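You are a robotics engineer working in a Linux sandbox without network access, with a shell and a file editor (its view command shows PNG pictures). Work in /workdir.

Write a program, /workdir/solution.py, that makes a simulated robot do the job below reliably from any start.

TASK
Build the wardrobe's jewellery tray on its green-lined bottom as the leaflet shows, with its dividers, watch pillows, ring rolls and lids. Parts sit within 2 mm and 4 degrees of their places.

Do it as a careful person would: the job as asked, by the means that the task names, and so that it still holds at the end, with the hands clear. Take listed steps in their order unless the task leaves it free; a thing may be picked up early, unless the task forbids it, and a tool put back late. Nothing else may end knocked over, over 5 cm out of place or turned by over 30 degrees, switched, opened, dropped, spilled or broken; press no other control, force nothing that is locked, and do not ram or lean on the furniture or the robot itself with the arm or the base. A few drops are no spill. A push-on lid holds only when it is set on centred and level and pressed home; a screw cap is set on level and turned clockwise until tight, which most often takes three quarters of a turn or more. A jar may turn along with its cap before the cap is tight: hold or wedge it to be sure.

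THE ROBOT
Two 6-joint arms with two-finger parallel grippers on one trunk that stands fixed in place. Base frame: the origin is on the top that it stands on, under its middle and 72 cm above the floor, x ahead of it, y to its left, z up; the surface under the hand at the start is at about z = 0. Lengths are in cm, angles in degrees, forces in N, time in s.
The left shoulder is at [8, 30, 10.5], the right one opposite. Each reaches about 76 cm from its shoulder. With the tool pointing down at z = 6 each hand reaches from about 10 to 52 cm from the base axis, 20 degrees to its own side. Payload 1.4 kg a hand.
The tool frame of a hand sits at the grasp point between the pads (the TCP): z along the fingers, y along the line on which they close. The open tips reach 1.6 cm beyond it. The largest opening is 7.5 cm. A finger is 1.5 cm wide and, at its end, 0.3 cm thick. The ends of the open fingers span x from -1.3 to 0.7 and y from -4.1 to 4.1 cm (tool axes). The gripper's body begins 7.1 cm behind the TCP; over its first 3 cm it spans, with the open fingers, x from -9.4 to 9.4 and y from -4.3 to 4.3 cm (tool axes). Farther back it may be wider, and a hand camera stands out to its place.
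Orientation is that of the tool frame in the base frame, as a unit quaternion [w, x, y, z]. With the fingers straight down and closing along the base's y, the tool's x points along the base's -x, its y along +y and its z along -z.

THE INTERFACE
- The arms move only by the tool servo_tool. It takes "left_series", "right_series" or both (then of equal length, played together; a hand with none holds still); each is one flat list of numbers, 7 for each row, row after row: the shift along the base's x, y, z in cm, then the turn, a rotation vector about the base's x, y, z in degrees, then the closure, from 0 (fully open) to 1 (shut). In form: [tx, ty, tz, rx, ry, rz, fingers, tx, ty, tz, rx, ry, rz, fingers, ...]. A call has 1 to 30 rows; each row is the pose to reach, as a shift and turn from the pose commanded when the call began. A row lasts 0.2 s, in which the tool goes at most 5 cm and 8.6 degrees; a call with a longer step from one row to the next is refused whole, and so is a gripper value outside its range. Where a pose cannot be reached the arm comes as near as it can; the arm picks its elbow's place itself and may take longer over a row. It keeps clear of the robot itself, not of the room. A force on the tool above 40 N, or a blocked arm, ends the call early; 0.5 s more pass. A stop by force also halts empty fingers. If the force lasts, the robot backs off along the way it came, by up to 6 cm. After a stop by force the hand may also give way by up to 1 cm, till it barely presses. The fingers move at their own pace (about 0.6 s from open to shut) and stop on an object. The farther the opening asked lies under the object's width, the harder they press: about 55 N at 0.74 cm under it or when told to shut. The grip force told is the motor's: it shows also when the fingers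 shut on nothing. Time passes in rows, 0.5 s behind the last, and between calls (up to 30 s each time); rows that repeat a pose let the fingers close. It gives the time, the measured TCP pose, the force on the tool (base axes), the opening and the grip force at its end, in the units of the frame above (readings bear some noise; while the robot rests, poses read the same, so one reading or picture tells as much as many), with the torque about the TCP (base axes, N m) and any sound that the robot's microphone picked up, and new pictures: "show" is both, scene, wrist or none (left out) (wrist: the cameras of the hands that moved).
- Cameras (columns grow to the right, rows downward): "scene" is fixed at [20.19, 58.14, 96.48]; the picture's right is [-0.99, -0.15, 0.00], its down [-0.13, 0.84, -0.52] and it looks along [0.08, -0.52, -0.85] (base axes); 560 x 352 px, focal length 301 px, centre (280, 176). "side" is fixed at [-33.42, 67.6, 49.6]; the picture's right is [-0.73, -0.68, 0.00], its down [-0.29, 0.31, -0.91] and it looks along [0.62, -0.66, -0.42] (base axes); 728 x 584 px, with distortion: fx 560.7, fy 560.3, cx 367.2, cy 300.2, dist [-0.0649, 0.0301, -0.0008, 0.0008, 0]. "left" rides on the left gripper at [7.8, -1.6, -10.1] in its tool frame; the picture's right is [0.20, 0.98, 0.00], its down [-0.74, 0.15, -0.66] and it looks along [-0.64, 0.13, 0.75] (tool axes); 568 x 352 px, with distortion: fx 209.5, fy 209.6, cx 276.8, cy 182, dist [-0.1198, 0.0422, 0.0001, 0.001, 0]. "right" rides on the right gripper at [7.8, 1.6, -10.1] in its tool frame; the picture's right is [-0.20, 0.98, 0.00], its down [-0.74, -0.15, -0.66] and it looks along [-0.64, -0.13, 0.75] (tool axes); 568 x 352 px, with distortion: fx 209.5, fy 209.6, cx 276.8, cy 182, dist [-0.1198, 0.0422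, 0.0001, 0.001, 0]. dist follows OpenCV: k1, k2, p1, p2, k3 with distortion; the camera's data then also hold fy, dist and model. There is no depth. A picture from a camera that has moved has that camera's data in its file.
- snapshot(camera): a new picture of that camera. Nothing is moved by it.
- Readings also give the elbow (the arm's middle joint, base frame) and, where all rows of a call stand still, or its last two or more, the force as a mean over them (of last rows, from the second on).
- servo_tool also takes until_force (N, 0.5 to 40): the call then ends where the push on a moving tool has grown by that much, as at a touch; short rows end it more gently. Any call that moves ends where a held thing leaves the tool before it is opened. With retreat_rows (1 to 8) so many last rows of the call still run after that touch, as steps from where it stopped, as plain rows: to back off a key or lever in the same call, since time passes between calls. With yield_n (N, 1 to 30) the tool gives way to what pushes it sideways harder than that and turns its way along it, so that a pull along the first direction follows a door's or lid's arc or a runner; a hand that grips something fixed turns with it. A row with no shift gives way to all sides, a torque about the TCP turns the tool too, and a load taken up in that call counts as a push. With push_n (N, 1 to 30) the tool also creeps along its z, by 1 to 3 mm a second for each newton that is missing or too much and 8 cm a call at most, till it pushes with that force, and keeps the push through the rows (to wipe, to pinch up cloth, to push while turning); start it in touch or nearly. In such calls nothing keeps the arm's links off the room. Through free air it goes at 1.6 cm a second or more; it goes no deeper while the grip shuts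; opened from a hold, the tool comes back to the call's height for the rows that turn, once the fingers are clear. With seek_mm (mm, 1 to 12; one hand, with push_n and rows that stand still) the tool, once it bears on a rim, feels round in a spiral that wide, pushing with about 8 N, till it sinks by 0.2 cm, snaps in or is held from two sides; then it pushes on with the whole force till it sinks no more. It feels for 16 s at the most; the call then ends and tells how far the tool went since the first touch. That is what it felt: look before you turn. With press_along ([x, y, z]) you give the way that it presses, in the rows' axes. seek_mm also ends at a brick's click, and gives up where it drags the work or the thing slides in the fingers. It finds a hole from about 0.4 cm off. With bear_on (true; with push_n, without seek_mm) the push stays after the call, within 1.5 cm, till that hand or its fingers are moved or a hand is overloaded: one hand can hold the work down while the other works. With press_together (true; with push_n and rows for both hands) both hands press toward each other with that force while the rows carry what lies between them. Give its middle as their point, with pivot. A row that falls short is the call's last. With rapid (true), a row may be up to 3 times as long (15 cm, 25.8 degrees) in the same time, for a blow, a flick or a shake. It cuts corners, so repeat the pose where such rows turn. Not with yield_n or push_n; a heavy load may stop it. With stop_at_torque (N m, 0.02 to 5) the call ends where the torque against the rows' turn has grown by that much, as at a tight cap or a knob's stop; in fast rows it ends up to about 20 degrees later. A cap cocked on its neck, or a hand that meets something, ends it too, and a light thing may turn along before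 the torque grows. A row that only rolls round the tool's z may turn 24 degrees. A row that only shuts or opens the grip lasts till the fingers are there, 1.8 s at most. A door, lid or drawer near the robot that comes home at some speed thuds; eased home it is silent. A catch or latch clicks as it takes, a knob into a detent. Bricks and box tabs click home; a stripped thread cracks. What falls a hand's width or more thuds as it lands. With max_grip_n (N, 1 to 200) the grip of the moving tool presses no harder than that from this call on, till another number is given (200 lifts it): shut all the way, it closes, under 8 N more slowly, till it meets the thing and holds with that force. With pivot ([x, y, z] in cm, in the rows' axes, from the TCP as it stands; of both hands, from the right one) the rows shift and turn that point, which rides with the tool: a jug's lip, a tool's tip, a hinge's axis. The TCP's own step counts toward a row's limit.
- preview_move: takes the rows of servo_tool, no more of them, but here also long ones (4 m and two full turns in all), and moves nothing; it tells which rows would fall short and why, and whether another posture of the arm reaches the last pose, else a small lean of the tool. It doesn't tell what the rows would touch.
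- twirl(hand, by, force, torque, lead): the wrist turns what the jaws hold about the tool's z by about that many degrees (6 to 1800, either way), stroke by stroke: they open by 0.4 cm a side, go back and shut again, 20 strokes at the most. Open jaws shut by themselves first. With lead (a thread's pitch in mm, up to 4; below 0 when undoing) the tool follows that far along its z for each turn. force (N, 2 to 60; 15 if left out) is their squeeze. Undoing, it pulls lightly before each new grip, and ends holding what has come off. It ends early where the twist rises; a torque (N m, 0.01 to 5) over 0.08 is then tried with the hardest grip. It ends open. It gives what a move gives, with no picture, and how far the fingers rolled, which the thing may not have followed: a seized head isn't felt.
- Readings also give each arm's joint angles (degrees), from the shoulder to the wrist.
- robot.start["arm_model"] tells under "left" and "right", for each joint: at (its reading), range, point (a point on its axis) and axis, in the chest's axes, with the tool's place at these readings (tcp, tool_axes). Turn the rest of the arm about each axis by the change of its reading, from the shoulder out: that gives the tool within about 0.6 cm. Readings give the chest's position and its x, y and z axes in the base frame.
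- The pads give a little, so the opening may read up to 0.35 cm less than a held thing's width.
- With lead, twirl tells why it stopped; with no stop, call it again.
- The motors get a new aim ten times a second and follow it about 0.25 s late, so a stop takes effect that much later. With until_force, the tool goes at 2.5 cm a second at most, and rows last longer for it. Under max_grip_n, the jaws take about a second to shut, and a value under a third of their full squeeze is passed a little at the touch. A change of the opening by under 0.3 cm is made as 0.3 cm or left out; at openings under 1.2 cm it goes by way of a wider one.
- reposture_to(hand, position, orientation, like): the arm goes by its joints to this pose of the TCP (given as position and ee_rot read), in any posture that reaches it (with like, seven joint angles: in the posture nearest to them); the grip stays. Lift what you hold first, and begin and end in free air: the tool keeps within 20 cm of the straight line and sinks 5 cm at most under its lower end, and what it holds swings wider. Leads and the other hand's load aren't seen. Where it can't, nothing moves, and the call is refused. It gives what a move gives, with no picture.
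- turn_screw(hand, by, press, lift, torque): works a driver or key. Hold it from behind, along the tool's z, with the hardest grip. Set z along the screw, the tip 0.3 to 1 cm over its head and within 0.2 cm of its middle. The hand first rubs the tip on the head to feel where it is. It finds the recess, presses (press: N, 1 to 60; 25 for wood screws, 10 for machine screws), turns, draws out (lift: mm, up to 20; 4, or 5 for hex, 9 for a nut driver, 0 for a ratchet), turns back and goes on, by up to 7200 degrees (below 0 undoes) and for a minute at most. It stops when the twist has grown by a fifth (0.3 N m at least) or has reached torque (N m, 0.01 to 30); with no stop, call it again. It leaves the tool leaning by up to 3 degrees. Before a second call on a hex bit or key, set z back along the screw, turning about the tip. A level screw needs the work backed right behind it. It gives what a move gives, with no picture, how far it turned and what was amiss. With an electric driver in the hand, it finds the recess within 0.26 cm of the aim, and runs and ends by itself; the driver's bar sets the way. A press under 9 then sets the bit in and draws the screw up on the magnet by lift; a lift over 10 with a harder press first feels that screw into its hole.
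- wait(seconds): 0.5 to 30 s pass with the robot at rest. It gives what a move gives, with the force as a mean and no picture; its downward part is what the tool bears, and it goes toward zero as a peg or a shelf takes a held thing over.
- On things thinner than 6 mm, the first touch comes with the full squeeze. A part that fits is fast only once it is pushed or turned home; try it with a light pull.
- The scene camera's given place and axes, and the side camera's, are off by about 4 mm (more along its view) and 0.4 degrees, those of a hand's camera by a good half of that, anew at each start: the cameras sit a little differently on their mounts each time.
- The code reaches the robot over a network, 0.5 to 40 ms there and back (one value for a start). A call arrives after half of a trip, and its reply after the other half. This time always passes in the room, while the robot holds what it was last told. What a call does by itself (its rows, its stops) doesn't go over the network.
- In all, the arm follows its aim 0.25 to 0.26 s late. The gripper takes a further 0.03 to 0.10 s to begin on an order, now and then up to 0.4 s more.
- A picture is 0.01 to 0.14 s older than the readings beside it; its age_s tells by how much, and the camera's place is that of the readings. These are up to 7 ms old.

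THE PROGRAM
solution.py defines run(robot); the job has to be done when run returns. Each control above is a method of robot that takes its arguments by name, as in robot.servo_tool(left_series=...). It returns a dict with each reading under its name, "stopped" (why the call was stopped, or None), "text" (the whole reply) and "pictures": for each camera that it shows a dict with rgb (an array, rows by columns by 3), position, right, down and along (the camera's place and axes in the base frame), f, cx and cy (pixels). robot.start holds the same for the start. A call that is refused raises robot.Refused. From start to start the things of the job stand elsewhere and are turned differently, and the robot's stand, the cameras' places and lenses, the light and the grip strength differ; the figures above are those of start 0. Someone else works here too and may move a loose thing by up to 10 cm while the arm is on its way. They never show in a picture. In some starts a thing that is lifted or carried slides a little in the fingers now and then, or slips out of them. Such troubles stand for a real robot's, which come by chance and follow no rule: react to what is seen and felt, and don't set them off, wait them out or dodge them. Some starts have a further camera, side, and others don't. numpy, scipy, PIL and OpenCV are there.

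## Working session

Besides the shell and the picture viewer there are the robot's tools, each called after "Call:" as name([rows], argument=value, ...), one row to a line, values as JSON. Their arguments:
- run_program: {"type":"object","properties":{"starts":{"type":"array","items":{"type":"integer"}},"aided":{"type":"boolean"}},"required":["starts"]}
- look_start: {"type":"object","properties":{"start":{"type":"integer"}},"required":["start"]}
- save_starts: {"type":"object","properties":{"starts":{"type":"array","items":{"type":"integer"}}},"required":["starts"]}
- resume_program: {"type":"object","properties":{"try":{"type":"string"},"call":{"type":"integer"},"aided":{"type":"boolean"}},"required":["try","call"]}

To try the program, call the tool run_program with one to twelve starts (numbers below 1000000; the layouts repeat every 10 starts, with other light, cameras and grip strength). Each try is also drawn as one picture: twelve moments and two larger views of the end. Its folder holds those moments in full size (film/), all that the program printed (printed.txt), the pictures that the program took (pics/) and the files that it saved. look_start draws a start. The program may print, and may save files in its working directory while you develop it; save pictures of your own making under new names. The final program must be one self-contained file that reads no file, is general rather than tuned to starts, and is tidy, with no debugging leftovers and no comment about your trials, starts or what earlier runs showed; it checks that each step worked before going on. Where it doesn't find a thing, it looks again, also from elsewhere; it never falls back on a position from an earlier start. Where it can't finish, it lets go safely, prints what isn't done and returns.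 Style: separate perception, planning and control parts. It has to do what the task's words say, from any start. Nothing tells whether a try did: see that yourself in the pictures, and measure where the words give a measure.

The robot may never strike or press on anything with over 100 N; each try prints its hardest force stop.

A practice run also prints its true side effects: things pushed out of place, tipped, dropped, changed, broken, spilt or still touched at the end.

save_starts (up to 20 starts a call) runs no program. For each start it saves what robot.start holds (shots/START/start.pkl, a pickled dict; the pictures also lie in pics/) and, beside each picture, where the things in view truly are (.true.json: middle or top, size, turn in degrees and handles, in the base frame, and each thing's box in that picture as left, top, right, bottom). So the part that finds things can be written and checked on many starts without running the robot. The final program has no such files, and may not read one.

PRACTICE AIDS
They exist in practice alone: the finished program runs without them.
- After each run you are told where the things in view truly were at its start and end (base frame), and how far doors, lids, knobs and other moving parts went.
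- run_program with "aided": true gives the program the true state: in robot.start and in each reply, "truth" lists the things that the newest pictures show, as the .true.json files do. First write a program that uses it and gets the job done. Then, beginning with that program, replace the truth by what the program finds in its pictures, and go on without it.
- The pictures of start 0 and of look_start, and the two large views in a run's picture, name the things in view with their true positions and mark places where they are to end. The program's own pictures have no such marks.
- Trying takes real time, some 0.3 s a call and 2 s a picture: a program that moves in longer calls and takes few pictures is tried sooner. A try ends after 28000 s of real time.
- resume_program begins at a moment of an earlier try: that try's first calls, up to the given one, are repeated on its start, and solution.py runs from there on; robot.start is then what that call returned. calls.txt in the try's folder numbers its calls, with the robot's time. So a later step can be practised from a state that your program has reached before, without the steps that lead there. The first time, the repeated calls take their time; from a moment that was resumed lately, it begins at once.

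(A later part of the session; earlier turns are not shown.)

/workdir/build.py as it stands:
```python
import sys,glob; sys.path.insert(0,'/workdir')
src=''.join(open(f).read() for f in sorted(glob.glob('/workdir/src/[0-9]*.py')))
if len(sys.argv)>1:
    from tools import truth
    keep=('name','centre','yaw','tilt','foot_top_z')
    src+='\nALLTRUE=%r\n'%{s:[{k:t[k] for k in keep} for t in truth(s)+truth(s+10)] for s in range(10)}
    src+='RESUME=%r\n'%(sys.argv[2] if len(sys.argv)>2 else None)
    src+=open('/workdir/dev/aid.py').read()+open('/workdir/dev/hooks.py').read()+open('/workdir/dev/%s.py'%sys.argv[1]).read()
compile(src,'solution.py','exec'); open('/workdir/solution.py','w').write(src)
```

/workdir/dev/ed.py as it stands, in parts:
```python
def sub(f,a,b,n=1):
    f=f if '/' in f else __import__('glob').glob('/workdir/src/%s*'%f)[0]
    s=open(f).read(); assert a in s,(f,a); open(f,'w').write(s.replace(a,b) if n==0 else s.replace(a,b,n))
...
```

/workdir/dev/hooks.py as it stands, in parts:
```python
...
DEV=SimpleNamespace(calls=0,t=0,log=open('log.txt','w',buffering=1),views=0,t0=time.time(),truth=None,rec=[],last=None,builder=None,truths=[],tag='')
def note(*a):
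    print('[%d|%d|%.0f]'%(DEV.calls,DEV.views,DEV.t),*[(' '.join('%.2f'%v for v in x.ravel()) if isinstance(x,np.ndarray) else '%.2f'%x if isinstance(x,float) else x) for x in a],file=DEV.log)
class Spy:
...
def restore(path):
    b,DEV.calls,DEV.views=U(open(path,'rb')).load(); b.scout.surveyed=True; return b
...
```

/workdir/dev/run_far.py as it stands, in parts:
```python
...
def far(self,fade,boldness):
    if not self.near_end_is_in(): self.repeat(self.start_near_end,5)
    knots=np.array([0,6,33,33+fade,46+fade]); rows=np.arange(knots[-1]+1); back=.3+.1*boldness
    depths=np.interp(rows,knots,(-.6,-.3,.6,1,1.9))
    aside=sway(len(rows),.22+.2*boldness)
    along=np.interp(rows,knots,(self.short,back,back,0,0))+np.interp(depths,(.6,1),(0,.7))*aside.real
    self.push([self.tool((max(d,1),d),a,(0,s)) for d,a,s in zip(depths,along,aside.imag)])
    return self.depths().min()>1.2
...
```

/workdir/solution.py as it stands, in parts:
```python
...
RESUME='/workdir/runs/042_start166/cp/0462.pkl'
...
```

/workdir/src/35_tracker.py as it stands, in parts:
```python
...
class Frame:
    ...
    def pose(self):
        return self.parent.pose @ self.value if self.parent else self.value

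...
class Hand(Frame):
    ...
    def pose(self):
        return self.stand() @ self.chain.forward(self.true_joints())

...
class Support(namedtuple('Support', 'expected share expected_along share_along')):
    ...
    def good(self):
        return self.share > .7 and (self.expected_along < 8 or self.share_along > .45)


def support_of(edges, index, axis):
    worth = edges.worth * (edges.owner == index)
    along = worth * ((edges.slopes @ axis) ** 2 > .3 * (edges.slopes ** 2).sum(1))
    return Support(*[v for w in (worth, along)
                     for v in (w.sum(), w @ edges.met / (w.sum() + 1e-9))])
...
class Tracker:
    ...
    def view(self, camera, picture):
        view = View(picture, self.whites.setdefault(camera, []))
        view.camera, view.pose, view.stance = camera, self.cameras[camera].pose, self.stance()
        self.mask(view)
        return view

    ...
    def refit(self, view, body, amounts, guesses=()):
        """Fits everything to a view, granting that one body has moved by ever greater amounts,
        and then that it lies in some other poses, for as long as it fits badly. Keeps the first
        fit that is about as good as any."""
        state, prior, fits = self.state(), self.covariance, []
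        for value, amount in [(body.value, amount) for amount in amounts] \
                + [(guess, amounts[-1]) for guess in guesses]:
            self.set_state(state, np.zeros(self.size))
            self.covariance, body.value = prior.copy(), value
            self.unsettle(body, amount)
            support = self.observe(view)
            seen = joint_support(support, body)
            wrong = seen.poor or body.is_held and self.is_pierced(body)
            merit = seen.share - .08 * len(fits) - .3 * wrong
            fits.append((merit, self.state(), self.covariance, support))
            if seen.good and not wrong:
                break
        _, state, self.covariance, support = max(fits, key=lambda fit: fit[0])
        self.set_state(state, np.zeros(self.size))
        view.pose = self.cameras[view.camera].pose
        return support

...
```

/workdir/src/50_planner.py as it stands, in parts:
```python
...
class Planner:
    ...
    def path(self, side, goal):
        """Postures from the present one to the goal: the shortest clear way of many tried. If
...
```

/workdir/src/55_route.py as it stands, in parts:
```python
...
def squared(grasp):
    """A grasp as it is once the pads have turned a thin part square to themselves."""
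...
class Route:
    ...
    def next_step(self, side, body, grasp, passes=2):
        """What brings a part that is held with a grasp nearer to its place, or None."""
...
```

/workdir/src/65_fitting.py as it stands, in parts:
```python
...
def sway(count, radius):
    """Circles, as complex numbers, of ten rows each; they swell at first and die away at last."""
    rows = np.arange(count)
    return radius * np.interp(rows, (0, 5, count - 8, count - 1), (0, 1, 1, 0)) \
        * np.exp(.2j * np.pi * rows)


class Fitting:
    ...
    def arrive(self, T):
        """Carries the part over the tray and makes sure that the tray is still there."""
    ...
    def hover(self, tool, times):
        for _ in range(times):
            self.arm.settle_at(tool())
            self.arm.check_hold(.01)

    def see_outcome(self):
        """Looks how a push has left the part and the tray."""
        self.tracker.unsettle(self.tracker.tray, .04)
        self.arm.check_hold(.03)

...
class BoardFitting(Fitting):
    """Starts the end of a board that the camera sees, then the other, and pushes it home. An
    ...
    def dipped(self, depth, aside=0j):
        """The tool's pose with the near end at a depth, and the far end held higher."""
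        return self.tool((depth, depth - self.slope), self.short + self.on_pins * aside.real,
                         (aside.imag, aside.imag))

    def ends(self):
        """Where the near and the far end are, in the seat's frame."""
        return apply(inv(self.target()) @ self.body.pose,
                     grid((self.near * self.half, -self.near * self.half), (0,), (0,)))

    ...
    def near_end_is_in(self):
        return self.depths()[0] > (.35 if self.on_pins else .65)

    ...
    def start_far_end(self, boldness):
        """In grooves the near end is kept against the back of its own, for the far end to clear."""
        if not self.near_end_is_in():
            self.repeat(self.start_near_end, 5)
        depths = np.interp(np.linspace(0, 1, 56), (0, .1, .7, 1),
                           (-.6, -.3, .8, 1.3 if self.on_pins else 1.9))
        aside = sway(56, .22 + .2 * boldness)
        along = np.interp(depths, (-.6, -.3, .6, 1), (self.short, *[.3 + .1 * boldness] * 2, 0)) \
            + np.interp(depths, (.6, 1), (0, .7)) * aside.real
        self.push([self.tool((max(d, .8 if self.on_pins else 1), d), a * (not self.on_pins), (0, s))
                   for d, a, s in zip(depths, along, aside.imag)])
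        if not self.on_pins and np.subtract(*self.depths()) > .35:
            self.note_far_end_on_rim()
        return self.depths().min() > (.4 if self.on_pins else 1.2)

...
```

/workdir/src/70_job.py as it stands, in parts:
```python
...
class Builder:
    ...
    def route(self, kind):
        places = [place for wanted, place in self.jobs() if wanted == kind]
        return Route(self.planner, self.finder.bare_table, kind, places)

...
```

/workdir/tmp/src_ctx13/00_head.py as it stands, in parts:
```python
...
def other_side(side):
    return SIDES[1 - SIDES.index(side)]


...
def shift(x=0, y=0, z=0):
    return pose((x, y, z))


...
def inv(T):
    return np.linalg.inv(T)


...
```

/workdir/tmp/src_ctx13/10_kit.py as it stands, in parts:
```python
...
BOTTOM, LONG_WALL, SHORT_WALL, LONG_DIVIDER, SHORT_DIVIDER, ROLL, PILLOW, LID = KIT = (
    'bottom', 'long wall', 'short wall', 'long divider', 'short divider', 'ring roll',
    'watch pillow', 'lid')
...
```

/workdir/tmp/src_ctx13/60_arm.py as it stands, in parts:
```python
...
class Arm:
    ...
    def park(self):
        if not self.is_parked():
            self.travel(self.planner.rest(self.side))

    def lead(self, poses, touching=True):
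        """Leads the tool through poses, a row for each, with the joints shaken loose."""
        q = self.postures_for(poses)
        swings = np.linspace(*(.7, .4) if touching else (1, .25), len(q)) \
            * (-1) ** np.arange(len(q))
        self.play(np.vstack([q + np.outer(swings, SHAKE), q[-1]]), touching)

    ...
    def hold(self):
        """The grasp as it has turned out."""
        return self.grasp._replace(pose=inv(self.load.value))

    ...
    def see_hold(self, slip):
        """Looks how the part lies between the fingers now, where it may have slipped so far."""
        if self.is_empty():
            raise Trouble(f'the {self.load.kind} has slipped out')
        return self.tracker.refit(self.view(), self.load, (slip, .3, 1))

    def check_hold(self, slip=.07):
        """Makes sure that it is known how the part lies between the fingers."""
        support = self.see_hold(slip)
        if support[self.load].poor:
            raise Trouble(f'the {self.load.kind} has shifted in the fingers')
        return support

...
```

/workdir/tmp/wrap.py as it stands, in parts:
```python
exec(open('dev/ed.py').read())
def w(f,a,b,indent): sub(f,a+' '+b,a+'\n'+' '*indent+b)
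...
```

```bash
cd /workdir; cp -r src tmp/src_ctx14; python - <<'E'
exec(open('dev/ed.py').read())
sub('65','''        depths = np.interp(np.linspace(0, 1, 56), (0, .1, .7, 1),
                           (-.6, -.3, .8, 1.3 if self.on_pins else 1.9))
        aside = sway(56, .22 + .2 * boldness)
        along = np.interp(depths, (-.6, -.3, .6, 1), (self.short, *[.3 + .1 * boldness] * 2, 0)) \\
            + np.interp(depths, (.6, 1), (0, .7)) * aside.real
''','''        stages = (0, 6, 33, 72, 85) if boldness else (0, 6, 33, 42, 55)
        rows, back = range(stages[-1] + 1), .3 + .1 * boldness
        depths = np.interp(rows, stages, (-.6, -.3, .6, 1, 1.3 if self.on_pins else 1.9))
        aside = sway(len(rows), .22 + .2 * boldness)
        along = np.interp(rows, stages, (self.short, back, back, 0, 0)) \\
            + np.interp(depths, (.6, 1), (0, .7)) * aside.real
''')
sub('60','''        """Looks how the part lies between the fingers now, where it may have slipped so far."""
''','''        """Looks how the part lies between the fingers now. It may have slipped so far, or, if an
        unclear view has misled, still lie as it was gripped."""
''')
sub('60','''        return self.tracker.refit(self.view(), self.load, (slip, .3, 1))
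''','''        as_gripped = inv(squared(self.grasp).pose)
        return self.tracker.refit(self.view(), self.load, (slip, .3, 1), [as_gripped])
''')
sub('60','''        if support[self.load].poor:
''','''        if support[self.load].poor and support[self.load].expected > 4:
''')
sub('35','''            merit = seen.share - .08 * len(fits) - .3 * wrong
''','''            merit = seen.merit - .08 * len(fits) - .3 * wrong
''')
sub('35','''        return self.share > .7 and (self.expected_along < 8 or self.share_along > .45)
''','''        return self.share > .7 and (self.expected_along < 8 or self.share_along > .45)

    @property
    def merit(self):
        along = (self.share_along - .5) * self.expected_along / (self.expected_along + 3)
        return self.share + .3 * along
''')
E
grep -n "def rests" -A22 src/40_finder.py; grep -n "def other_rests" -A14 src/40_finder.py; python - <<'E'
import re,glob
# how would the along-weighted merit change earlier decisions?
n=ch=0
for f in sorted(glob.glob('/workdir/runs/03[3-9]*/log.txt')+glob.glob('/workdir/runs/04[0-2]*/log.txt')):
    for l in open(f):
        if '  view' not in l or ' bbo ' in l.split('|')[2][:40]: continue
        fits=[tuple(map(float,m)) for m in re.findall(r'(\d+)/([\d.]+),(\d+)/([\d.]+)',l)]
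        if len(fits)<2: continue
        n+=1
        wrong=[s<.35 or ea>8 and sa<.2 for e,s,ea,sa in fits]
        old=max(range(len(fits)),key=lambda i:fits[i][1]-.08*i-.3*wrong[i])
        new=max(range(len(fits)),key=lambda i:fits[i][1]+.3*(fits[i][3]-.5)*fits[i][2]/(fits[i][2]+3)-.08*i-.3*wrong[i])
        if old!=new: ch+=1; print(f[14:26],old,'->',new,l.strip()[:170])
print(n,ch)
E
```

```text
204:def rests(kind):
205-    """The poses in which a thing may rest over the origin."""
206-    size = SHAPES[kind].size
207-    on_side = shift(z=size[Y] / 2) @ turn(X, 90) @ shift(z=-size[Z] / 2)
208-    if kind in BOARDS + CUSHIONS:
209-        return [np.eye(4), on_side]
210-    return [shift(z=.2 * (kind == BOTTOM))]
211-
212-
213-def other_rests(body):
214-    """The poses in which a loose cushion might rest instead, with much the same outline."""
215-    return [flat(*body.middle[:2], 0, heading(body.pose)) @ rest for rest in rests(body.kind)
216-            if body.kind in CUSHIONS and not body.parent
217-            and is_upright(rest) != is_upright(body.pose)]
218-
219-
220-def ways_round(shape):
221-    """The four half turns, or none, that leave a thing's outline as it is."""
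222-    about = pose(shape.middle)
223-    return [np.eye(4)] + [about @ turn(axis, 180) @ inv(about) for axis in (Z, X, Y)]
224-
225-
226-def like_before(body, T):
213:def other_rests(body):
214-    """The poses in which a loose cushion might rest instead, with much the same outline."""
215-    return [flat(*body.middle[:2], 0, heading(body.pose)) @ rest for rest in rests(body.kind)
216-            if body.kind in CUSHIONS and not body.parent
217-            and is_upright(rest) != is_upright(body.pose)]
218-
219-
220-def ways_round(shape):
221-    """The four half turns, or none, that leave a thing's outline as it is."""
222-    about = pose(shape.middle)
223-    return [np.eye(4)] + [about @ turn(axis, 180) @ inv(about) for axis in (Z, X, Y)]
224-
225-
226-def like_before(body, T):
227-    """Of the poses that look like T, the one that is upright and heads as the body did."""
033_start110 0 -> 1 [648|260|1620]   view right lli H 56/0.50,32/0.28 59/0.57,33/0.37 55/0.59,33/0.44 moved 0.07 0.2 T(0.8 0.6 -1.9 tilt 21) | rro0.5 wpi0.5
033_start110 0 -> 1 [653|262|1638]   view right lli H 52/0.61,37/0.62 56/0.68,38/0.66 52/0.74,38/0.73 moved 0.09 0.8 T(0.9 0.7 -1.6 tilt 25) | lwa0.3 rro0.4
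036_start131 0 -> 1 [38|18|116]   view left lwa H 54/0.64,16/0.40 58/0.72,18/0.65 moved 0.24 1.7 T(0.4 0.2 -0.1 tilt 0) |
036_start131 0 -> 1 [90|38|233]   view right lwa H 61/0.63,5/0.89 63/0.71,5/0.98 moved 0.15 0.6 T(0.4 -0.1 -0.7 tilt 6) |
036_start138 0 -> 1 [382|149|945]   view left rro H 15/0.64,10/0.58 15/0.71,10/0.64 moved 0.03 0.1 T(0.2 0.1 0.0 tilt 1) | rro0.1
041_start156 0 -> 1 [158|60|377]   view left swa H 44/0.69,9/0.65 44/0.72,9/0.94 moved 0.01 0.0 T(-0.1 -0.2 -0.1 tilt 4) |
041_start159 0 -> 1 [137|55|328]   view left swa  107/0.69,16/0.41 112/0.75,17/0.61 moved 0.02 0.1 T(-0.2 1.1 0.1 tilt 0) | sho0.6
041_start159 0 -> 1 [139|56|332]   view left swa  123/0.66,18/0.30 125/0.70,18/0.62 moved 0.04 0.0 T(-0.2 1.1 0.1 tilt 0) | sho0.6
042_start161 0 -> 1 [327|130|804]   view right rro H 22/0.55,9/0.50 21/0.63,9/0.51 13/0.61,9/0.51 moved 0.06 0.9 T(-0.3 -0.2 -0.1 tilt 1) | rro0.1 lho0.6 sho0.6
042_start161 0 -> 1 [469|184|1119]   view left wpi H 41/0.67,23/0.80 40/0.75,19/0.89 moved 0.04 0.6 T(-0.3 -0.1 -0.1 tilt 123) | rro0.5
042_start161 0 -> 1 [471|185|1123]   view left wpi H 42/0.68,21/0.87 42/0.76,20/0.94 moved 0.04 2.7 T(-0.3 -0.1 -0.0 tilt 123) | rro0.6
042_start162 0 -> 1 [419|165|1021]   view left wpi H 45/0.64,31/0.67 45/0.72,33/0.72 moved 0.20 1.4 T(-0.3 0.1 0.0 tilt 4) | swa0.6 rro0.1 bbo0.5
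042_start165 0 -> 1 [466|184|1074]   view right lli H 52/0.81,10/0.25 79/0.81,36/0.60 moved 0.04 0.1 T(0.0 -0.1 -0.1 tilt 0) |
042_start166 2 -> 0 [213|83|546]   view left ldi H 28/0.43,9/0.73 28/0.44,9/0.78 27/0.60,1/0.15 moved 2.19 6.6 T(-0.4 -0.1 2.0 tilt 0) |
042_start166 0 -> 1 [218|85|560]   view left ldi H 68/0.69,5/0.01 63/0.74,1/0.40 moved 0.07 0.2 T(-0.2 -1.4 -0.1 tilt 2) |
042_start166 0 -> 1 [234|91|624]   view left ldi H 62/0.66,2/0.11 60/0.71,2/0.48 moved 0.04 0.2 T(-0.2 -1.0 0.5 tilt 5) |
042_start166 1 -> 0 [268|104|725]   view left ldi H 52/0.65,0/0.12 54/0.77,2/0.05 moved 0.56 1.1 T(-0.2 0.9 1.5 tilt 10) |
042_start166 0 -> 1 [270|105|733]   view left ldi H 50/0.58,1/0.02 47/0.64,2/1.00 50/0.68,2/1.00 moved 0.03 0.2 T(-0.2 0.8 1.6 tilt 10) |
042_start167 0 -> 1 [170|70|405]   view left swa  43/0.61,36/0.55 40/0.68,33/0.63 moved 0.03 0.1 T(0.2 -0.2 0.0 tilt 0) |
042_start168 0 -> 2 [361|142|872]   view left rro H 14/0.53,10/0.47 14/0.59,10/0.52 21/0.69,9/0.49 moved 0.01 0.0 T(-0.1 0.1 0.0 tilt 1) | rro0.2
042_start169 0 -> 1 [52|25|137]   view left lwa H 44/0.68,6/0.42 50/0.76,13/0.57 moved 0.04 0.2 T(0.0 -0.4 -1.0 tilt 4) |
604 21
```

```bash
cd /workdir; ls runs/042_start169/cp | head -8; cat > dev/run_pin.py <<'E'
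VERBOSE=False
def near(f):
    p=f.ends()[0]; return np.array([f.near*p[0]-f.half,p[1],f.entry-p[2]])
def goals(variant,b):
    if variant=='D': return [(k>1)*(.06+.03*k+.05*b)*np.exp(2.4j*k) for k in range(9)]
    if variant=='E': return [x+1j*(0,.15,-.15,.25,-.25)[b]*(k>0) for k,x in enumerate((0,0,.2,.4,.55,.3,0,-.2,-.4,-.55))]
    if variant=='G':
        z=[(k>1)*(.06+.03*k+.03*b)*np.exp(2.4j*k+1j*b) for k in range(9)]; return [2*v.real+.8j*v.imag for v in z]
def attempt(f,variant,bold):
    f.hover(lambda:f.dipped(-.7),2 if bold==0 else 1)
    f.arm.lead([f.dipped(d,s) for d,s in zip(np.linspace(-.7,.3,14),sway(14,.1))])
    aim=0j; f.path=[]
    for k,goal in enumerate(goals(variant,bold)):
        p=near(f); aim+=goal-(p[0]+1j*p[1]); aim/=max(1,abs(aim)/(.8 if variant=='D' else 1))
        f.arm.lead([f.dipped(min(.9,.5+.2*k),aim+.15*np.exp(.25j*np.pi*i)*(i<8)) for i in range(9)])
        f.path.append('%.2f,%.2f'%tuple(near(f)[:2]))
        if f.near_end_is_in(): break
    f.see_outcome(); note('    path',variant,bold,*f.path)
    return f.near_end_is_in()
def run(robot):
    DEV.robot=robot=Spy(robot)
    try:
        b=restore(RESUME); arm=next(a for a in b.arms.values() if a.load); b.arms[other_side(arm.side)].park()
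        step=b.route(LONG_WALL).next_step(arm.side,arm.load,arm.hold())
        f=BoardFitting(arm,step.pose); f.arrive(f.dipped(-1.3)); rng=np.random.default_rng(1)
        for rep in range(7):
          bias=rng.normal(size=2)*(.22,.08)*(rep>0); f.seat=step.pose@shift(*bias)
          for variant in 'DEG':
            t=DEV.t; ends=[]
            for bold in range(3):
                ok=attempt(f,variant,bold); ends+=[near(f),len(f.path),'|']
                if ok: break
            note('EXP',bias,variant,bold+1 if ok else 'FAIL','%.0fs'%(DEV.t-t),*ends)
    except Exception: note('CRASH',traceback.format_exc()[-1200:]); print('CRASH')
E
python build.py run_pin /workdir/runs/042_start169/cp/0050.pkl
```

```text
0021.pkl
0031.pkl
0040.pkl
0050.pkl
0127.pkl
0140.pkl
0162.pkl
0171.pkl
```

Call:
resume_program(try="042_start169", call=50, aided=true)

```text
start 169: the program ran to its end; ended at 1085 s after 434 calls; force stops 0; side effects: jewel wall1 is still touched; picture: runs/048_start169/film.png
truly, at the start (base frame, cm): lined tray bottom middle [29.0, 20.0, 1.2], turned 10.0 degrees; long tray wall middle [18.8, 54.4, 3.2], turned -86.0 degrees; short tray wall middle [23.7, -7.1, 3.2], turned 158.0 degrees; long divider middle [27.8, 55.1, 2.7], turned -86.0 degrees; short divider middle [20.2, -15.4, 2.7], turned -22.0 degrees; watch pillow middle [44.2, 57.1, 1.9], turned 3.0 degrees; ring roll middle [23.7, -33.7, 1.6], turned -156.0 degrees; cell lid middle [38.7, -2.1, 1.3], turned -90.0 degrees; long tray wall middle [1.6, 49.1, 2.3], turned 73.0 degrees; short tray wall middle [21.9, -11.2, 3.2], turned -22.0 degrees; long divider middle [32.3, 55.4, 2.7], turned -86.0 degrees; short divider middle [18.5, -19.6, 2.7], turned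 -22.0 degrees; watch pillow middle [49.4, 38.7, 1.9], turned 69.0 degrees; ring roll middle [36.7, -23.7, 1.6], turned 46.0 degrees; cell lid middle [38.6, -12.0, 1.3], turned -92.0 degrees; leaflet middle [56.3, -17.4, 11.8], turned -93.0 degrees
truly, at the end (base frame, cm): lined tray bottom middle [28.8, 20.1, 1.2], turned 10.0 degrees; long tray wall middle [30.2, 11.4, 4.2], turned 10.0 degrees; short tray wall middle [23.7, -7.1, 3.2], turned 158.0 degrees; long divider middle [27.8, 55.1, 2.7], turned -86.0 degrees; short divider middle [20.2, -15.4, 2.7], turned -22.0 degrees; watch pillow middle [44.2, 57.1, 1.9], turned 3.0 degrees; ring roll middle [23.7, -33.7, 1.6], turned -156.0 degrees; cell lid middle [38.7, -2.1, 1.3], turned -90.0 degrees; long tray wall middle [1.6, 49.1, 2.3], turned 73.0 degrees; short tray wall middle [21.9, -11.2, 3.2], turned -22.0 degrees; long divider middle [32.2, 55.4, 2.7], turned -86.0 degrees; short divider middle [18.5, -19.6, 2.7], turned -22.0 degrees; watch pillow middle [49.4, 38.7, 1.9], turned 69.0 degrees; ring roll middle [36.7, -23.7, 1.6], turned 46.0 degrees; cell lid middle [38.6, -12.0, 1.3], turned -92.0 degrees; short board holder middle [21.1, -13.3, 1.1], turned -112.0 degrees
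truly, parts that move: brown sample box right back ear turns from 90 (shut) to 0 (open) degrees: 0 at the start, 0 to 0 on the way, 0 at the end
```

```bash
cd /workdir; cat runs/048_start169/log.txt | grep -E "EXP|TROUB|CRASH|path" | cut -c1-190 | tail -70
```

```text
[67|28|170]     path D 0 -0.12,-0.11 -0.05,-0.14 -0.04,-0.18 -0.06,-0.14 -0.08,-0.11 -0.00,-0.15 -0.08,-0.15 -0.12,-0.13 -0.05,-0.17
[80|30|201]     path D 1 -0.16,-0.27 -0.16,-0.21 -0.08,-0.26 -0.10,-0.24 -0.19,-0.20 -0.07,-0.27 -0.19,-0.17 -0.16,-0.20 -0.04,-0.28
[93|32|231]     path D 2 -0.09,-0.23 -0.09,-0.21 -0.10,-0.20 -0.03,-0.20 -0.03,-0.17 -0.01,-0.22 -0.14,-0.14 -0.04,-0.19 -0.03,-0.20
[93|32|231] EXP 0.00 0.00 D FAIL 94s -0.11 -0.12 -0.04 9 | -0.11 -0.25 -0.02 9 | -0.07 -0.20 -0.01 9 |
[109|35|267]     path E 0 -0.07,-0.05 -0.05,-0.07 -0.05,-0.08 0.05,-0.15 0.06,-0.15 0.09,-0.16 0.07,-0.11 0.01,-0.08 -0.07,0.00 -0.17,0.08
[123|37|299]     path E 1 -0.04,-0.03 -0.02,-0.03 -0.00,-0.02 0.02,-0.07 0.05,-0.09 0.09,-0.08 -0.04,-0.00 -0.02,0.04 0.00,0.04 -0.20,0.19
[137|39|332]     path E 2 -0.10,-0.10 -0.01,-0.16 0.02,-0.18 0.05,-0.23 0.09,-0.25 0.11,-0.26 0.12,-0.24 0.06,-0.21 0.03,-0.16 -0.22,-0.02
[137|39|332] EXP 0.00 0.00 E FAIL 102s -0.04 -0.03 0.02 10 | -0.13 0.09 0.05 10 | -0.11 -0.11 0.05 10 |
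[152|42|366]     path G 0 -0.07,-0.09 -0.03,-0.11 0.02,-0.15 0.03,-0.11 -0.10,-0.05 0.01,-0.14 -0.01,-0.07 -0.08,-0.04 0.01,-0.11
[165|44|396]     path G 1 -0.09,-0.15 -0.09,-0.17 0.01,-0.16 -0.03,-0.12 -0.12,-0.06 0.03,-0.17 -0.14,0.04 0.01,-0.06 -0.00,-0.04
[178|46|426]     path G 2 -0.05,-0.27 -0.07,-0.21 0.03,-0.24 -0.11,-0.13 0.02,-0.23 -0.04,-0.17 -0.13,-0.10 0.03,-0.17 -0.11,-0.05
[178|46|426] EXP 0.00 0.00 G FAIL 94s -0.08 -0.10 0.08 9 | -0.08 -0.05 0.09 9 | -0.06 -0.13 0.09 9 |
[193|49|459]     path D 0 0.01,-0.05 0.00,-0.03 0.03,-0.05 0.03,-0.06 -0.07,0.02 0.03,-0.08 -0.07,-0.01 -0.03,-0.05 0.04,-0.08
[206|51|489]     path D 1 0.01,-0.13 -0.06,-0.10 -0.00,-0.15 0.02,-0.16 -0.07,-0.07 0.00,-0.13 0.02,-0.06 -0.03,-0.04 0.01,-0.05
[219|53|519]     path D 2 -0.06,-0.13 -0.05,-0.14 -0.08,-0.13 -0.04,-0.13 -0.14,-0.07 0.06,-0.16 -0.04,-0.10 -0.05,-0.12 0.02,-0.16
[219|53|519] EXP 0.07 -0.10 D FAIL 93s -0.02 -0.07 0.11 9 | -0.02 -0.12 0.10 9 | -0.05 -0.13 0.10 9 |
[235|56|554]     path E 0 -0.11,-0.07 -0.18,-0.03 -0.06,-0.12 -0.03,-0.12 0.07,-0.16 0.07,-0.17 0.07,-0.16 -0.03,-0.07 -0.08,-0.05 -0.32,0.22
[235|56|554] EXP 0.07 -0.10 E 1 36s -0.28 0.14 0.70 10 |
[250|59|587]     path G 0 -0.16,-0.06 -0.05,-0.11 -0.03,-0.11 -0.01,-0.12 -0.16,0.00 0.03,-0.10 -0.04,-0.05 -0.02,-0.05 0.00,-0.05
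[262|61|615]     path G 1 -0.08,-0.19 -0.09,-0.18 -0.03,-0.20 -0.11,-0.11 -0.08,-0.13 -0.02,-0.20 -0.28,0.20 -0.08,0.08
[262|61|615] EXP 0.07 -0.10 G 2 60s -0.11 -0.02 0.10 9 | -0.22 0.11 0.66 8 |
[269|64|628]     path D 0 -0.08,-0.05
[269|64|628] EXP 0.20 0.04 D 1 13s -0.08 -0.03 0.46 1 |
[277|67|643]     path E 0 -0.02,-0.01 0.02,-0.05
[277|67|643] EXP 0.20 0.04 E 1 15s -0.06 -0.03 0.47 2 |
[284|70|656]     path G 0 -0.06,-0.01
[284|70|656] EXP 0.20 0.04 G 1 13s -0.05 -0.03 0.41 1 |
[299|73|689]     path D 0 -0.05,-0.08 0.00,-0.12 -0.01,-0.12 -0.10,-0.05 -0.01,-0.10 -0.00,-0.11 -0.00,-0.09 -0.08,-0.05 -0.01,-0.07
[312|75|719]     path D 1 -0.10,-0.04 0.01,-0.10 0.04,-0.10 -0.01,-0.08 -0.06,-0.07 0.07,-0.12 -0.01,-0.05 -0.10,-0.02 0.01,-0.06
[325|77|749]     path D 2 -0.06,-0.08 -0.07,-0.04 0.03,-0.12 0.03,-0.09 -0.08,-0.05 0.03,-0.13 0.02,-0.07 -0.02,-0.06 -0.00,-0.07
[325|77|749] EXP -0.12 0.05 D FAIL 93s -0.08 -0.09 0.11 9 | -0.06 -0.07 0.11 9 | -0.04 -0.09 0.10 9 |
[341|80|785]     path E 0 -0.06,-0.04 0.04,-0.08 0.02,-0.08 0.06,-0.11 0.12,-0.16 0.11,-0.16 0.09,-0.08 0.06,-0.07 -0.03,0.00 -0.23,0.18
[355|82|818]     path E 1 -0.00,-0.09 0.04,-0.08 -0.04,-0.05 0.10,-0.09 0.11,-0.08 0.09,-0.10 -0.00,-0.07 0.06,-0.08 -0.05,0.02 -0.17,0.14
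[369|84|851]     path E 2 -0.02,-0.10 -0.05,-0.08 -0.04,-0.10 0.06,-0.19 0.15,-0.22 0.17,-0.22 0.16,-0.21 0.12,-0.17 0.04,-0.15 -0.28,-0.04
[369|84|851] EXP -0.12 0.05 E FAIL 101s -0.16 0.12 0.08 10 | -0.16 0.09 0.07 10 | -0.20 -0.11 0.05 10 |
[384|87|884]     path G 0 -0.03,-0.19 -0.02,-0.15 0.01,-0.18 0.00,-0.18 -0.07,-0.08 0.01,-0.15 -0.10,-0.04 -0.13,-0.02 0.05,-0.14
[397|89|914]     path G 1 0.01,-0.14 0.02,-0.11 0.09,-0.16 0.03,-0.08 -0.07,-0.08 0.06,-0.10 -0.13,0.07 -0.04,0.03 -0.03,-0.00
[410|91|945]     path G 2 -0.13,-0.11 -0.09,-0.10 -0.02,-0.18 -0.07,-0.11 -0.06,-0.12 -0.05,-0.11 -0.10,-0.03 0.07,-0.11 -0.07,0.00
[410|91|945] EXP -0.12 0.05 G FAIL 94s -0.09 -0.09 0.05 9 | -0.11 0.01 0.05 9 | -0.06 -0.09 0.02 9 |
[418|94|960]     path D 0 -0.15,-0.05 -0.10,-0.11
[418|94|960] EXP 0.08 0.02 D 1 16s -0.15 -0.09 0.44 2 |
[427|97|978]     path E 0 -0.08,-0.17 -0.07,-0.08 -0.03,-0.10
[427|97|978] EXP 0.08 0.02 E 1 18s -0.12 -0.09 0.57 3 |
[434|100|991]     path G 0 -0.05,-0.11
[434|100|991] EXP 0.08 0.02 G 1 13s -0.06 -0.11 0.49 1 |
[441|103|1004]     path D 0 -0.07,-0.13
[447|105|1016]     path D 1 -0.04,-0.15 -0.12,-0.06
[447|105|1016] EXP 0.01 0.04 D 2 25s -0.09 -0.14 0.31 1 | -0.08 -0.14 0.53 2 |
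[454|108|1029]     path E 0 -0.08,-0.12
[454|108|1029] EXP 0.01 0.04 E 1 13s -0.06 -0.16 0.50 1 |
[461|111|1042]     path G 0 -0.01,-0.18
[461|111|1042] EXP 0.01 0.04 G 1 13s -0.04 -0.18 0.48 1 |
[469|114|1057]     path D 0 -0.17,-0.13 -0.16,-0.16
[469|114|1057] EXP -0.16 -0.01 D 1 15s -0.21 -0.17 0.48 2 |
[476|117|1070]     path E 0 -0.13,-0.17
[476|117|1070] EXP -0.16 -0.01 E 1 13s -0.18 -0.18 0.37 1 |
[484|120|1085]     path G 0 -0.19,-0.14 -0.08,-0.19
[484|120|1085] EXP -0.16 -0.01 G 1 15s -0.20 -0.20 0.46 2 |
```

```bash
cd /workdir; python - <<'E'
s=open('dev/run_pin.py').read()
a=s.index("def goals"); b=s.index("def run(robot)")
s=s[:a]+'''def attempt(f,variant,bold):
    f.hover(lambda:f.dipped(-.7),2 if bold==0 else 1)
    lag,f.path=0j,[]
    for k in range(12):
        z=(.12+.02*bold)*np.sqrt(k)*np.exp(2.4j*k+1j*bold); goal=1.4*z.real+.7j*z.imag
        aim=goal+lag
        n,top=(20,.8) if variant=='P' else (14,.7)
        ds=np.interp(range(n),(0,4,n-1),(-.5,-.6,top))
        sw=sway(n,.12) if variant=='P' else .1*np.exp(.25j*np.pi*np.arange(n))*(np.arange(n)>4)*(np.arange(n)<n-1)
        f.arm.lead([f.dipped(d,aim+s) for d,s in zip(ds,sw)])
        p=near(f); f.path.append('%.2f,%.2f>%.2f,%.2f'%(goal.real,goal.imag,*p[:2]))
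        if f.near_end_is_in(): break
        lag+=.5*(goal-(p[0]+1j*p[1]))
    f.see_outcome(); note('    path',variant,bold,*f.path)
    return f.near_end_is_in()
'''+s[b:]
s=s.replace("for variant in 'DEG'","for variant in 'PQ'").replace("range(7)","range(9)").replace("(.22,.08)","(.25,.1)")
open('dev/run_pin.py','w').write(s)
E
python build.py run_pin /workdir/runs/042_start169/cp/0050.pkl
```

```text
(no output)
```

Call:
resume_program(try="042_start169", call=50, aided=true)

```text
start 169: the program ran to its end; ended at 1706 s after 491 calls; force stops 0; side effects: jewel wall1 is still touched; picture: runs/049_start169/film.png
truly, at the start (base frame, cm): lined tray bottom middle [29.0, 20.0, 1.2], turned 10.0 degrees; long tray wall middle [18.8, 54.4, 3.2], turned -86.0 degrees; short tray wall middle [23.7, -7.1, 3.2], turned 158.0 degrees; long divider middle [27.8, 55.1, 2.7], turned -86.0 degrees; short divider middle [20.2, -15.4, 2.7], turned -22.0 degrees; watch pillow middle [44.2, 57.1, 1.9], turned 3.0 degrees; ring roll middle [23.7, -33.7, 1.6], turned -156.0 degrees; cell lid middle [38.7, -2.1, 1.3], turned -90.0 degrees; long tray wall middle [1.6, 49.1, 2.3], turned 73.0 degrees; short tray wall middle [21.9, -11.2, 3.2], turned -22.0 degrees; long divider middle [32.3, 55.4, 2.7], turned -86.0 degrees; short divider middle [18.5, -19.6, 2.7], turned -22.0 degrees; watch pillow middle [49.4, 38.7, 1.9], turned 69.0 degrees; ring roll middle [36.7, -23.7, 1.6], turned 46.0 degrees; cell lid middle [38.6, -12.0, 1.3], turned -92.0 degrees; leaflet middle [56.3, -17.4, 11.8], turned -93.0 degrees
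truly, at the end (base frame, cm): lined tray bottom middle [28.9, 20.0, 1.2], turned 10.0 degrees; long tray wall middle [30.5, 11.2, 3.8], turned 10.0 degrees; short tray wall middle [23.7, -7.1, 3.2], turned 158.0 degrees; long divider middle [27.8, 55.1, 2.7], turned -86.0 degrees; short divider middle [20.2, -15.4, 2.7], turned -22.0 degrees; watch pillow middle [44.2, 57.1, 1.9], turned 3.0 degrees; ring roll middle [23.7, -33.7, 1.6], turned -156.0 degrees; cell lid middle [38.7, -2.1, 1.3], turned -90.0 degrees; long tray wall middle [1.6, 49.1, 2.3], turned 73.0 degrees; short tray wall middle [21.9, -11.2, 3.2], turned -22.0 degrees; long divider middle [32.2, 55.4, 2.7], turned -86.0 degrees; short divider middle [18.5, -19.6, 2.7], turned -22.0 degrees; watch pillow middle [49.4, 38.7, 1.9], turned 69.0 degrees; ring roll middle [36.7, -23.7, 1.6], turned 46.0 degrees; cell lid middle [38.6, -12.0, 1.3], turned -92.0 degrees; short board holder middle [21.1, -13.3, 1.1], turned -112.0 degrees
```

```bash
cd /workdir; cat runs/049_start169/log.txt | grep -E "EXP|TROUB|CRASH|path" | cut -c1-290 | tail -70
```

```text
[59|28|153]     path P 0 0.00,0.00>-0.01,-0.01 -0.12,0.06>-0.04,0.02
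[59|28|153] EXP 0.00 0.00 P 1 17s -0.05 0.05 0.55 2 |
[66|31|167]     path Q 0 0.00,0.00>-0.15,-0.18 -0.12,0.06>-0.08,0.07
[66|31|167] EXP 0.00 0.00 Q 1 14s -0.06 0.06 0.42 2 |
[78|34|207]     path P 0 0.00,0.00>-0.08,-0.01 -0.12,0.06>-0.21,-0.10 0.02,-0.12>-0.02,-0.09 0.18,0.12>0.11,0.06 -0.33,-0.03>-0.32,-0.02 0.32,-0.10>0.27,-0.01 -0.11,0.20>-0.04,0.20
[78|34|207] EXP 0.08 -0.13 P 1 40s 0.00 0.17 0.63 7 |
[85|37|221]     path Q 0 0.00,0.00>-0.08,-0.32 -0.12,0.06>-0.05,0.22
[85|37|221] EXP 0.08 -0.13 Q 1 14s 0.00 0.19 0.44 2 |
[102|40|284]     path P 0 0.00,0.00>-0.10,-0.19 -0.12,0.06>-0.01,0.07 0.02,-0.12>0.05,-0.19 0.18,0.12>0.15,0.23 -0.33,-0.03>-0.27,-0.03 0.32,-0.10>0.28,-0.12 -0.11,0.20>-0.07,0.20 -0.20,-0.20>-0.34,-0.32 0.45,0.08>0.49,0.19 -0.47,0.10>-0.42,0.13 0.23,-0.24>0.19,-0.07 0.17,0.27>0.05,0.05
[102|40|284] EXP 0.23 0.04 P 1 63s 0.08 0.01 0.41 12 |
[119|43|333]     path Q 0 0.00,0.00>-0.08,-0.13 -0.12,0.06>-0.14,-0.12 0.02,-0.12>-0.12,-0.20 0.18,0.12>0.16,0.15 -0.33,-0.03>-0.34,-0.09 0.32,-0.10>0.33,0.10 -0.11,0.20>-0.02,0.23 -0.20,-0.20>-0.29,-0.34 0.45,0.08>0.34,0.01 -0.47,0.10>-0.46,0.16 0.23,-0.24>0.22,-0.25 0.17,0.27>0.28,0.22
[134|45|379]     path Q 1 0.00,0.00>0.06,-0.07 -0.19,-0.03>-0.37,-0.31 0.25,-0.06>0.33,0.06 -0.12,0.16>-0.13,0.06 -0.15,-0.18>-0.23,-0.21 0.40,0.09>0.29,0.10 -0.46,0.07>-0.50,0.05 0.26,-0.22>0.35,-0.19 0.12,0.27>0.19,0.34 -0.48,-0.17>-0.55,-0.26 0.61,-0.04>0.58,0.01 -0.42,0.25>-0.38,0.25
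[149|47|425]     path Q 2 0.00,0.00>-0.13,-0.22 -0.07,-0.11>-0.20,-0.18 0.28,0.08>0.23,0.01 -0.38,0.04>-0.35,-0.06 0.25,-0.18>0.29,-0.05 0.07,0.25>0.04,0.15 -0.42,-0.18>-0.47,-0.31 0.59,-0.01>0.54,0.03 -0.45,0.23>-0.44,0.32 0.03,-0.34>0.05,-0.35 0.46,0.27>0.47,0.30 -0.74,-0.05>-0.79,-0.11
[149|47|425] EXP 0.23 0.04 Q FAIL 141s 0.22 0.23 0.18 12 | -0.36 0.25 0.19 12 | -0.77 -0.08 0.21 12 |
[164|50|480]     path P 0 0.00,0.00>-0.14,-0.13 -0.12,0.06>-0.13,-0.03 0.02,-0.12>0.01,-0.12 0.18,0.12>0.18,0.02 -0.33,-0.03>-0.41,-0.06 0.32,-0.10>0.39,0.01 -0.11,0.20>-0.11,0.18 -0.20,-0.20>-0.18,-0.06 0.45,0.08>0.42,0.03 -0.47,0.10>-0.47,0.04
[164|50|480] EXP -0.13 0.06 P 1 54s -0.42 0.02 0.46 10 |
[181|53|529]     path Q 0 0.00,0.00>0.03,-0.01 -0.12,0.06>-0.20,-0.05 0.02,-0.12>-0.12,-0.22 0.18,0.12>0.13,0.01 -0.33,-0.03>-0.24,-0.12 0.32,-0.10>0.36,0.07 -0.11,0.20>-0.10,0.21 -0.20,-0.20>-0.23,-0.28 0.45,0.08>0.43,0.18 -0.47,0.10>-0.43,0.01 0.23,-0.24>0.11,-0.28 0.17,0.27>0.25,0.34
[186|55|540]     path Q 1 0.00,0.00>-0.04,-0.23 -0.19,-0.03>-0.18,-0.04
[201|57|586]     path Q 2 0.00,0.00>-0.13,-0.28 -0.07,-0.11>-0.01,-0.23 0.28,0.08>0.23,0.03 -0.38,0.04>-0.33,0.04 0.25,-0.18>0.25,-0.22 0.07,0.25>0.05,0.09 -0.42,-0.18>-0.29,-0.14 0.59,-0.01>0.53,-0.05 -0.45,0.23>-0.47,0.14 0.03,-0.34>0.07,-0.10 0.46,0.27>0.34,0.24 -0.74,-0.05>-0.68,-0.13
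[201|57|586] EXP -0.13 0.06 Q FAIL 106s 0.52 0.28 0.23 12 | -0.16 -0.03 0.32 2 | -0.71 -0.12 0.20 12 |
[208|60|602]     path P 0 0.00,0.00>0.00,-0.13 -0.12,0.06>-0.27,0.04
[208|60|602] EXP 0.09 0.03 P 1 16s -0.30 0.01 0.47 2 |
[223|63|644]     path Q 0 0.00,0.00>-0.14,-0.23 -0.12,0.06>-0.18,-0.05 0.02,-0.12>0.01,0.02 0.18,0.12>0.25,0.13 -0.33,-0.03>-0.36,-0.05 0.32,-0.10>0.25,-0.15 -0.11,0.20>-0.11,0.19 -0.20,-0.20>-0.29,-0.22 0.45,0.08>0.37,0.06 -0.47,0.10>-0.39,0.12
[238|65|690]     path Q 1 0.00,0.00>-0.23,-0.29 -0.19,-0.03>-0.11,-0.12 0.25,-0.06>0.16,-0.14 -0.12,0.16>-0.20,0.00 -0.15,-0.18>-0.28,-0.18 0.40,0.09>0.51,0.19 -0.46,0.07>-0.54,-0.05 0.26,-0.22>0.24,-0.16 0.12,0.27>0.12,0.20 -0.48,-0.17>-0.51,-0.20 0.61,-0.04>0.64,0.05 -0.42,0.25>-0.37,0.3
[253|67|736]     path Q 2 0.00,0.00>-0.12,-0.26 -0.07,-0.11>-0.10,-0.24 0.28,0.08>0.18,-0.05 -0.38,0.04>-0.26,0.06 0.25,-0.18>0.18,-0.22 0.07,0.25>0.07,0.19 -0.42,-0.18>-0.40,-0.12 0.59,-0.01>0.51,-0.13 -0.45,0.23>-0.47,0.24 0.03,-0.34>-0.03,-0.25 0.46,0.27>0.46,0.34 -0.74,-0.05>-0.65,-0.1
[253|67|736] EXP 0.09 0.03 Q FAIL 134s -0.31 0.09 0.32 10 | -0.35 0.25 0.24 12 | -0.56 -0.16 0.20 12 |
[270|70|800]     path P 0 0.00,0.00>-0.10,-0.16 -0.12,0.06>-0.15,-0.03 0.02,-0.12>0.04,-0.21 0.18,0.12>0.09,0.02 -0.33,-0.03>-0.31,-0.02 0.32,-0.10>0.30,-0.20 -0.11,0.20>0.06,0.24 -0.20,-0.20>-0.21,-0.21 0.45,0.08>0.34,0.04 -0.47,0.10>-0.39,0.19 0.23,-0.24>0.18,-0.19 0.17,0.27>0.21,0.33
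[285|72|860]     path P 1 0.00,0.00>-0.14,-0.13 -0.19,-0.03>-0.17,-0.13 0.25,-0.06>0.29,0.01 -0.12,0.16>-0.06,0.10 -0.15,-0.18>-0.22,-0.25 0.40,0.09>0.42,0.11 -0.46,0.07>-0.36,0.06 0.26,-0.22>0.18,-0.27 0.12,0.27>0.12,0.29 -0.48,-0.17>-0.47,-0.19 0.61,-0.04>0.66,0.07 -0.42,0.25>-0.53,0.24
[292|74|883]     path P 2 0.00,0.00>-0.09,-0.17 -0.07,-0.11>-0.06,-0.25 0.28,0.08>0.07,-0.08 -0.38,0.04>-0.37,0.07
[292|74|883] EXP 0.01 0.05 P 3 147s 0.26 0.29 0.21 12 | -0.47 0.18 0.20 12 | -0.31 0.02 0.45 4 |
[309|77|932]     path Q 0 0.00,0.00>-0.17,-0.17 -0.12,0.06>-0.10,-0.01 0.02,-0.12>-0.07,-0.26 0.18,0.12>0.25,0.05 -0.33,-0.03>-0.30,-0.03 0.32,-0.10>0.26,-0.04 -0.11,0.20>-0.12,0.19 -0.20,-0.20>-0.19,-0.25 0.45,0.08>0.41,0.13 -0.47,0.10>-0.43,0.07 0.23,-0.24>0.22,-0.23 0.17,0.27>0.22,0.27
[324|79|978]     path Q 1 0.00,0.00>-0.19,-0.34 -0.19,-0.03>-0.15,-0.23 0.25,-0.06>0.18,-0.02 -0.12,0.16>-0.07,0.14 -0.15,-0.18>-0.09,-0.14 0.40,0.09>0.34,0.07 -0.46,0.07>-0.38,0.05 0.26,-0.22>0.10,-0.17 0.12,0.27>0.18,0.26 -0.48,-0.17>-0.43,-0.19 0.61,-0.04>0.56,-0.09 -0.42,0.25>-0.34,0.2
[339|81|1025]     path Q 2 0.00,0.00>-0.09,-0.28 -0.07,-0.11>-0.05,-0.26 0.28,0.08>0.21,0.04 -0.38,0.04>-0.40,0.08 0.25,-0.18>0.29,-0.14 0.07,0.25>0.09,0.26 -0.42,-0.18>-0.48,-0.33 0.59,-0.01>0.57,0.01 -0.45,0.23>-0.30,0.26 0.03,-0.34>-0.06,-0.31 0.46,0.27>0.36,0.30 -0.74,-0.05>-0.74,-0.09
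[339|81|1025] EXP 0.01 0.05 Q FAIL 142s 0.21 0.26 0.19 12 | -0.28 0.21 0.16 12 | -0.69 -0.15 0.12 12 |
[356|84|1088]     path P 0 0.00,0.00>-0.03,-0.10 -0.12,0.06>-0.18,-0.05 0.02,-0.12>0.06,-0.13 0.18,0.12>0.20,0.18 -0.33,-0.03>-0.36,-0.24 0.32,-0.10>0.37,-0.16 -0.11,0.20>-0.15,0.18 -0.20,-0.20>-0.22,-0.14 0.45,0.08>0.50,0.15 -0.47,0.10>-0.55,0.08 0.23,-0.24>0.35,-0.23 0.17,0.27>0.10,0.22
[366|86|1125]     path P 1 0.00,0.00>0.01,0.03 -0.19,-0.03>-0.25,-0.14 0.25,-0.06>0.14,-0.20 -0.12,0.16>-0.05,0.21 -0.15,-0.18>-0.13,-0.23 0.40,0.09>0.26,-0.06 -0.46,0.07>-0.52,0.09
[366|86|1125] EXP -0.18 -0.02 P 2 100s 0.16 0.17 0.11 12 | -0.48 0.06 0.44 7 |
[381|89|1167]     path Q 0 0.00,0.00>-0.08,-0.22 -0.12,0.06>-0.06,0.14 0.02,-0.12>-0.04,-0.16 0.18,0.12>0.06,-0.04 -0.33,-0.03>-0.24,0.07 0.32,-0.10>0.27,-0.16 -0.11,0.20>-0.06,0.09 -0.20,-0.20>-0.20,-0.06 0.45,0.08>0.43,0.12 -0.47,0.10>-0.46,0.04
[396|91|1214]     path Q 1 0.00,0.00>-0.13,-0.20 -0.19,-0.03>-0.10,-0.09 0.25,-0.06>0.20,0.01 -0.12,0.16>-0.01,0.04 -0.15,-0.18>-0.32,-0.20 0.40,0.09>0.35,0.21 -0.46,0.07>-0.33,0.02 0.26,-0.22>0.21,-0.26 0.12,0.27>0.08,0.16 -0.48,-0.17>-0.39,-0.10 0.61,-0.04>0.49,-0.17 -0.42,0.25>-0.50,0.0
[411|93|1260]     path Q 2 0.00,0.00>-0.13,-0.13 -0.07,-0.11>-0.15,-0.23 0.28,0.08>0.23,0.10 -0.38,0.04>-0.43,-0.04 0.25,-0.18>0.28,-0.23 0.07,0.25>0.10,0.34 -0.42,-0.18>-0.48,-0.37 0.59,-0.01>0.44,0.05 -0.45,0.23>-0.35,0.25 0.03,-0.34>0.00,-0.42 0.46,0.27>0.47,0.34 -0.74,-0.05>-0.58,0.01
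[411|93|1260] EXP -0.18 -0.02 Q FAIL 135s -0.47 0.04 0.32 10 | -0.45 0.06 0.18 12 | -0.52 -0.02 0.16 12 |
[428|96|1324]     path P 0 0.00,0.00>-0.12,-0.12 -0.12,0.06>-0.12,0.06 0.02,-0.12>0.12,-0.21 0.18,0.12>0.11,-0.04 -0.33,-0.03>-0.20,0.15 0.32,-0.10>0.24,-0.23 -0.11,0.20>-0.20,0.07 -0.20,-0.20>-0.25,-0.14 0.45,0.08>0.45,0.06 -0.47,0.10>-0.33,0.06 0.23,-0.24>0.19,-0.14 0.17,0.27>0.18,0.34
[443|98|1384]     path P 1 0.00,0.00>-0.07,-0.19 -0.19,-0.03>-0.16,-0.23 0.25,-0.06>0.28,-0.01 -0.12,0.16>-0.11,0.13 -0.15,-0.18>-0.07,-0.15 0.40,0.09>0.39,0.11 -0.46,0.07>-0.45,-0.03 0.26,-0.22>0.21,-0.30 0.12,0.27>0.20,0.34 -0.48,-0.17>-0.57,-0.17 0.61,-0.04>0.58,-0.01 -0.42,0.25>-0.39,0
[458|100|1445]     path P 2 0.00,0.00>-0.04,-0.25 -0.07,-0.11>-0.02,-0.08 0.28,0.08>0.24,0.10 -0.38,0.04>-0.41,-0.04 0.25,-0.18>0.28,-0.08 0.07,0.25>0.03,-0.04 -0.42,-0.18>-0.22,0.07 0.59,-0.01>0.41,-0.24 -0.45,0.23>-0.49,0.20 0.03,-0.34>0.06,-0.19 0.46,0.27>0.56,0.34 -0.74,-0.05>-0.79,-0.
[458|100|1445] EXP -0.12 0.06 P FAIL 185s 0.20 0.37 0.04 12 | -0.37 0.30 0.03 12 | -0.79 -0.10 0.01 12 |
[475|103|1494]     path Q 0 0.00,0.00>-0.01,-0.07 -0.12,0.06>-0.04,-0.04 0.02,-0.12>-0.04,-0.25 0.18,0.12>0.16,0.13 -0.33,-0.03>-0.44,-0.29 0.32,-0.10>0.35,0.07 -0.11,0.20>-0.04,0.26 -0.20,-0.20>-0.26,-0.12 0.45,0.08>0.46,0.03 -0.47,0.10>-0.46,0.02 0.23,-0.24>0.00,-0.51 0.17,0.27>0.30,0.47
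[490|105|1540]     path Q 1 0.00,0.00>-0.08,-0.17 -0.19,-0.03>-0.12,-0.19 0.25,-0.06>0.21,-0.17 -0.12,0.16>-0.12,-0.03 -0.15,-0.18>-0.17,-0.11 0.40,0.09>0.30,-0.05 -0.46,0.07>-0.47,0.01 0.26,-0.22>0.27,-0.05 0.12,0.27>0.25,0.37 -0.48,-0.17>-0.48,-0.05 0.61,-0.04>0.61,-0.06 -0.42,0.25>-0.43
[497|107|1558]     path Q 2 0.00,0.00>0.02,-0.07 -0.07,-0.11>-0.09,-0.08 0.28,0.08>0.20,0.01 -0.38,0.04>-0.38,-0.02
[497|107|1558] EXP -0.12 0.06 Q 3 113s 0.31 0.49 0.01 12 | -0.42 0.14 -0.01 12 | -0.38 -0.05 0.43 4 |
[514|110|1622]     path P 0 0.00,0.00>-0.03,-0.05 -0.12,0.06>-0.04,-0.06 0.02,-0.12>0.02,-0.15 0.18,0.12>0.15,-0.03 -0.33,-0.03>-0.34,-0.10 0.32,-0.10>0.23,-0.04 -0.11,0.20>-0.04,0.21 -0.20,-0.20>-0.36,-0.27 0.45,0.08>0.56,0.13 -0.47,0.10>-0.47,0.12 0.23,-0.24>0.24,-0.13 0.17,0.27>0.26,0.2
[524|112|1659]     path P 1 0.00,0.00>0.00,-0.10 -0.19,-0.03>-0.26,-0.01 0.25,-0.06>0.29,-0.01 -0.12,0.16>-0.11,0.03 -0.15,-0.18>-0.13,-0.27 0.40,0.09>0.44,0.16 -0.46,0.07>-0.29,0.06
[531|114|1681]     path P 2 0.00,0.00>-0.01,-0.06 -0.07,-0.11>-0.10,-0.11 0.28,0.08>0.25,0.10 -0.38,0.04>-0.34,0.02
[531|114|1681] EXP 0.01 -0.03 P 3 123s 0.24 0.23 -0.05 12 | -0.25 0.01 0.32 7 | -0.26 -0.03 0.75 4 |
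[541|117|1706]     path Q 0 0.00,0.00>0.02,-0.03 -0.12,0.06>-0.13,-0.16 0.02,-0.12>0.01,-0.02 0.18,0.12>0.12,0.20 -0.33,-0.03>-0.33,0.01
[541|117|1706] EXP 0.01 -0.03 Q 1 24s -0.26 -0.01 0.41 5 |
```

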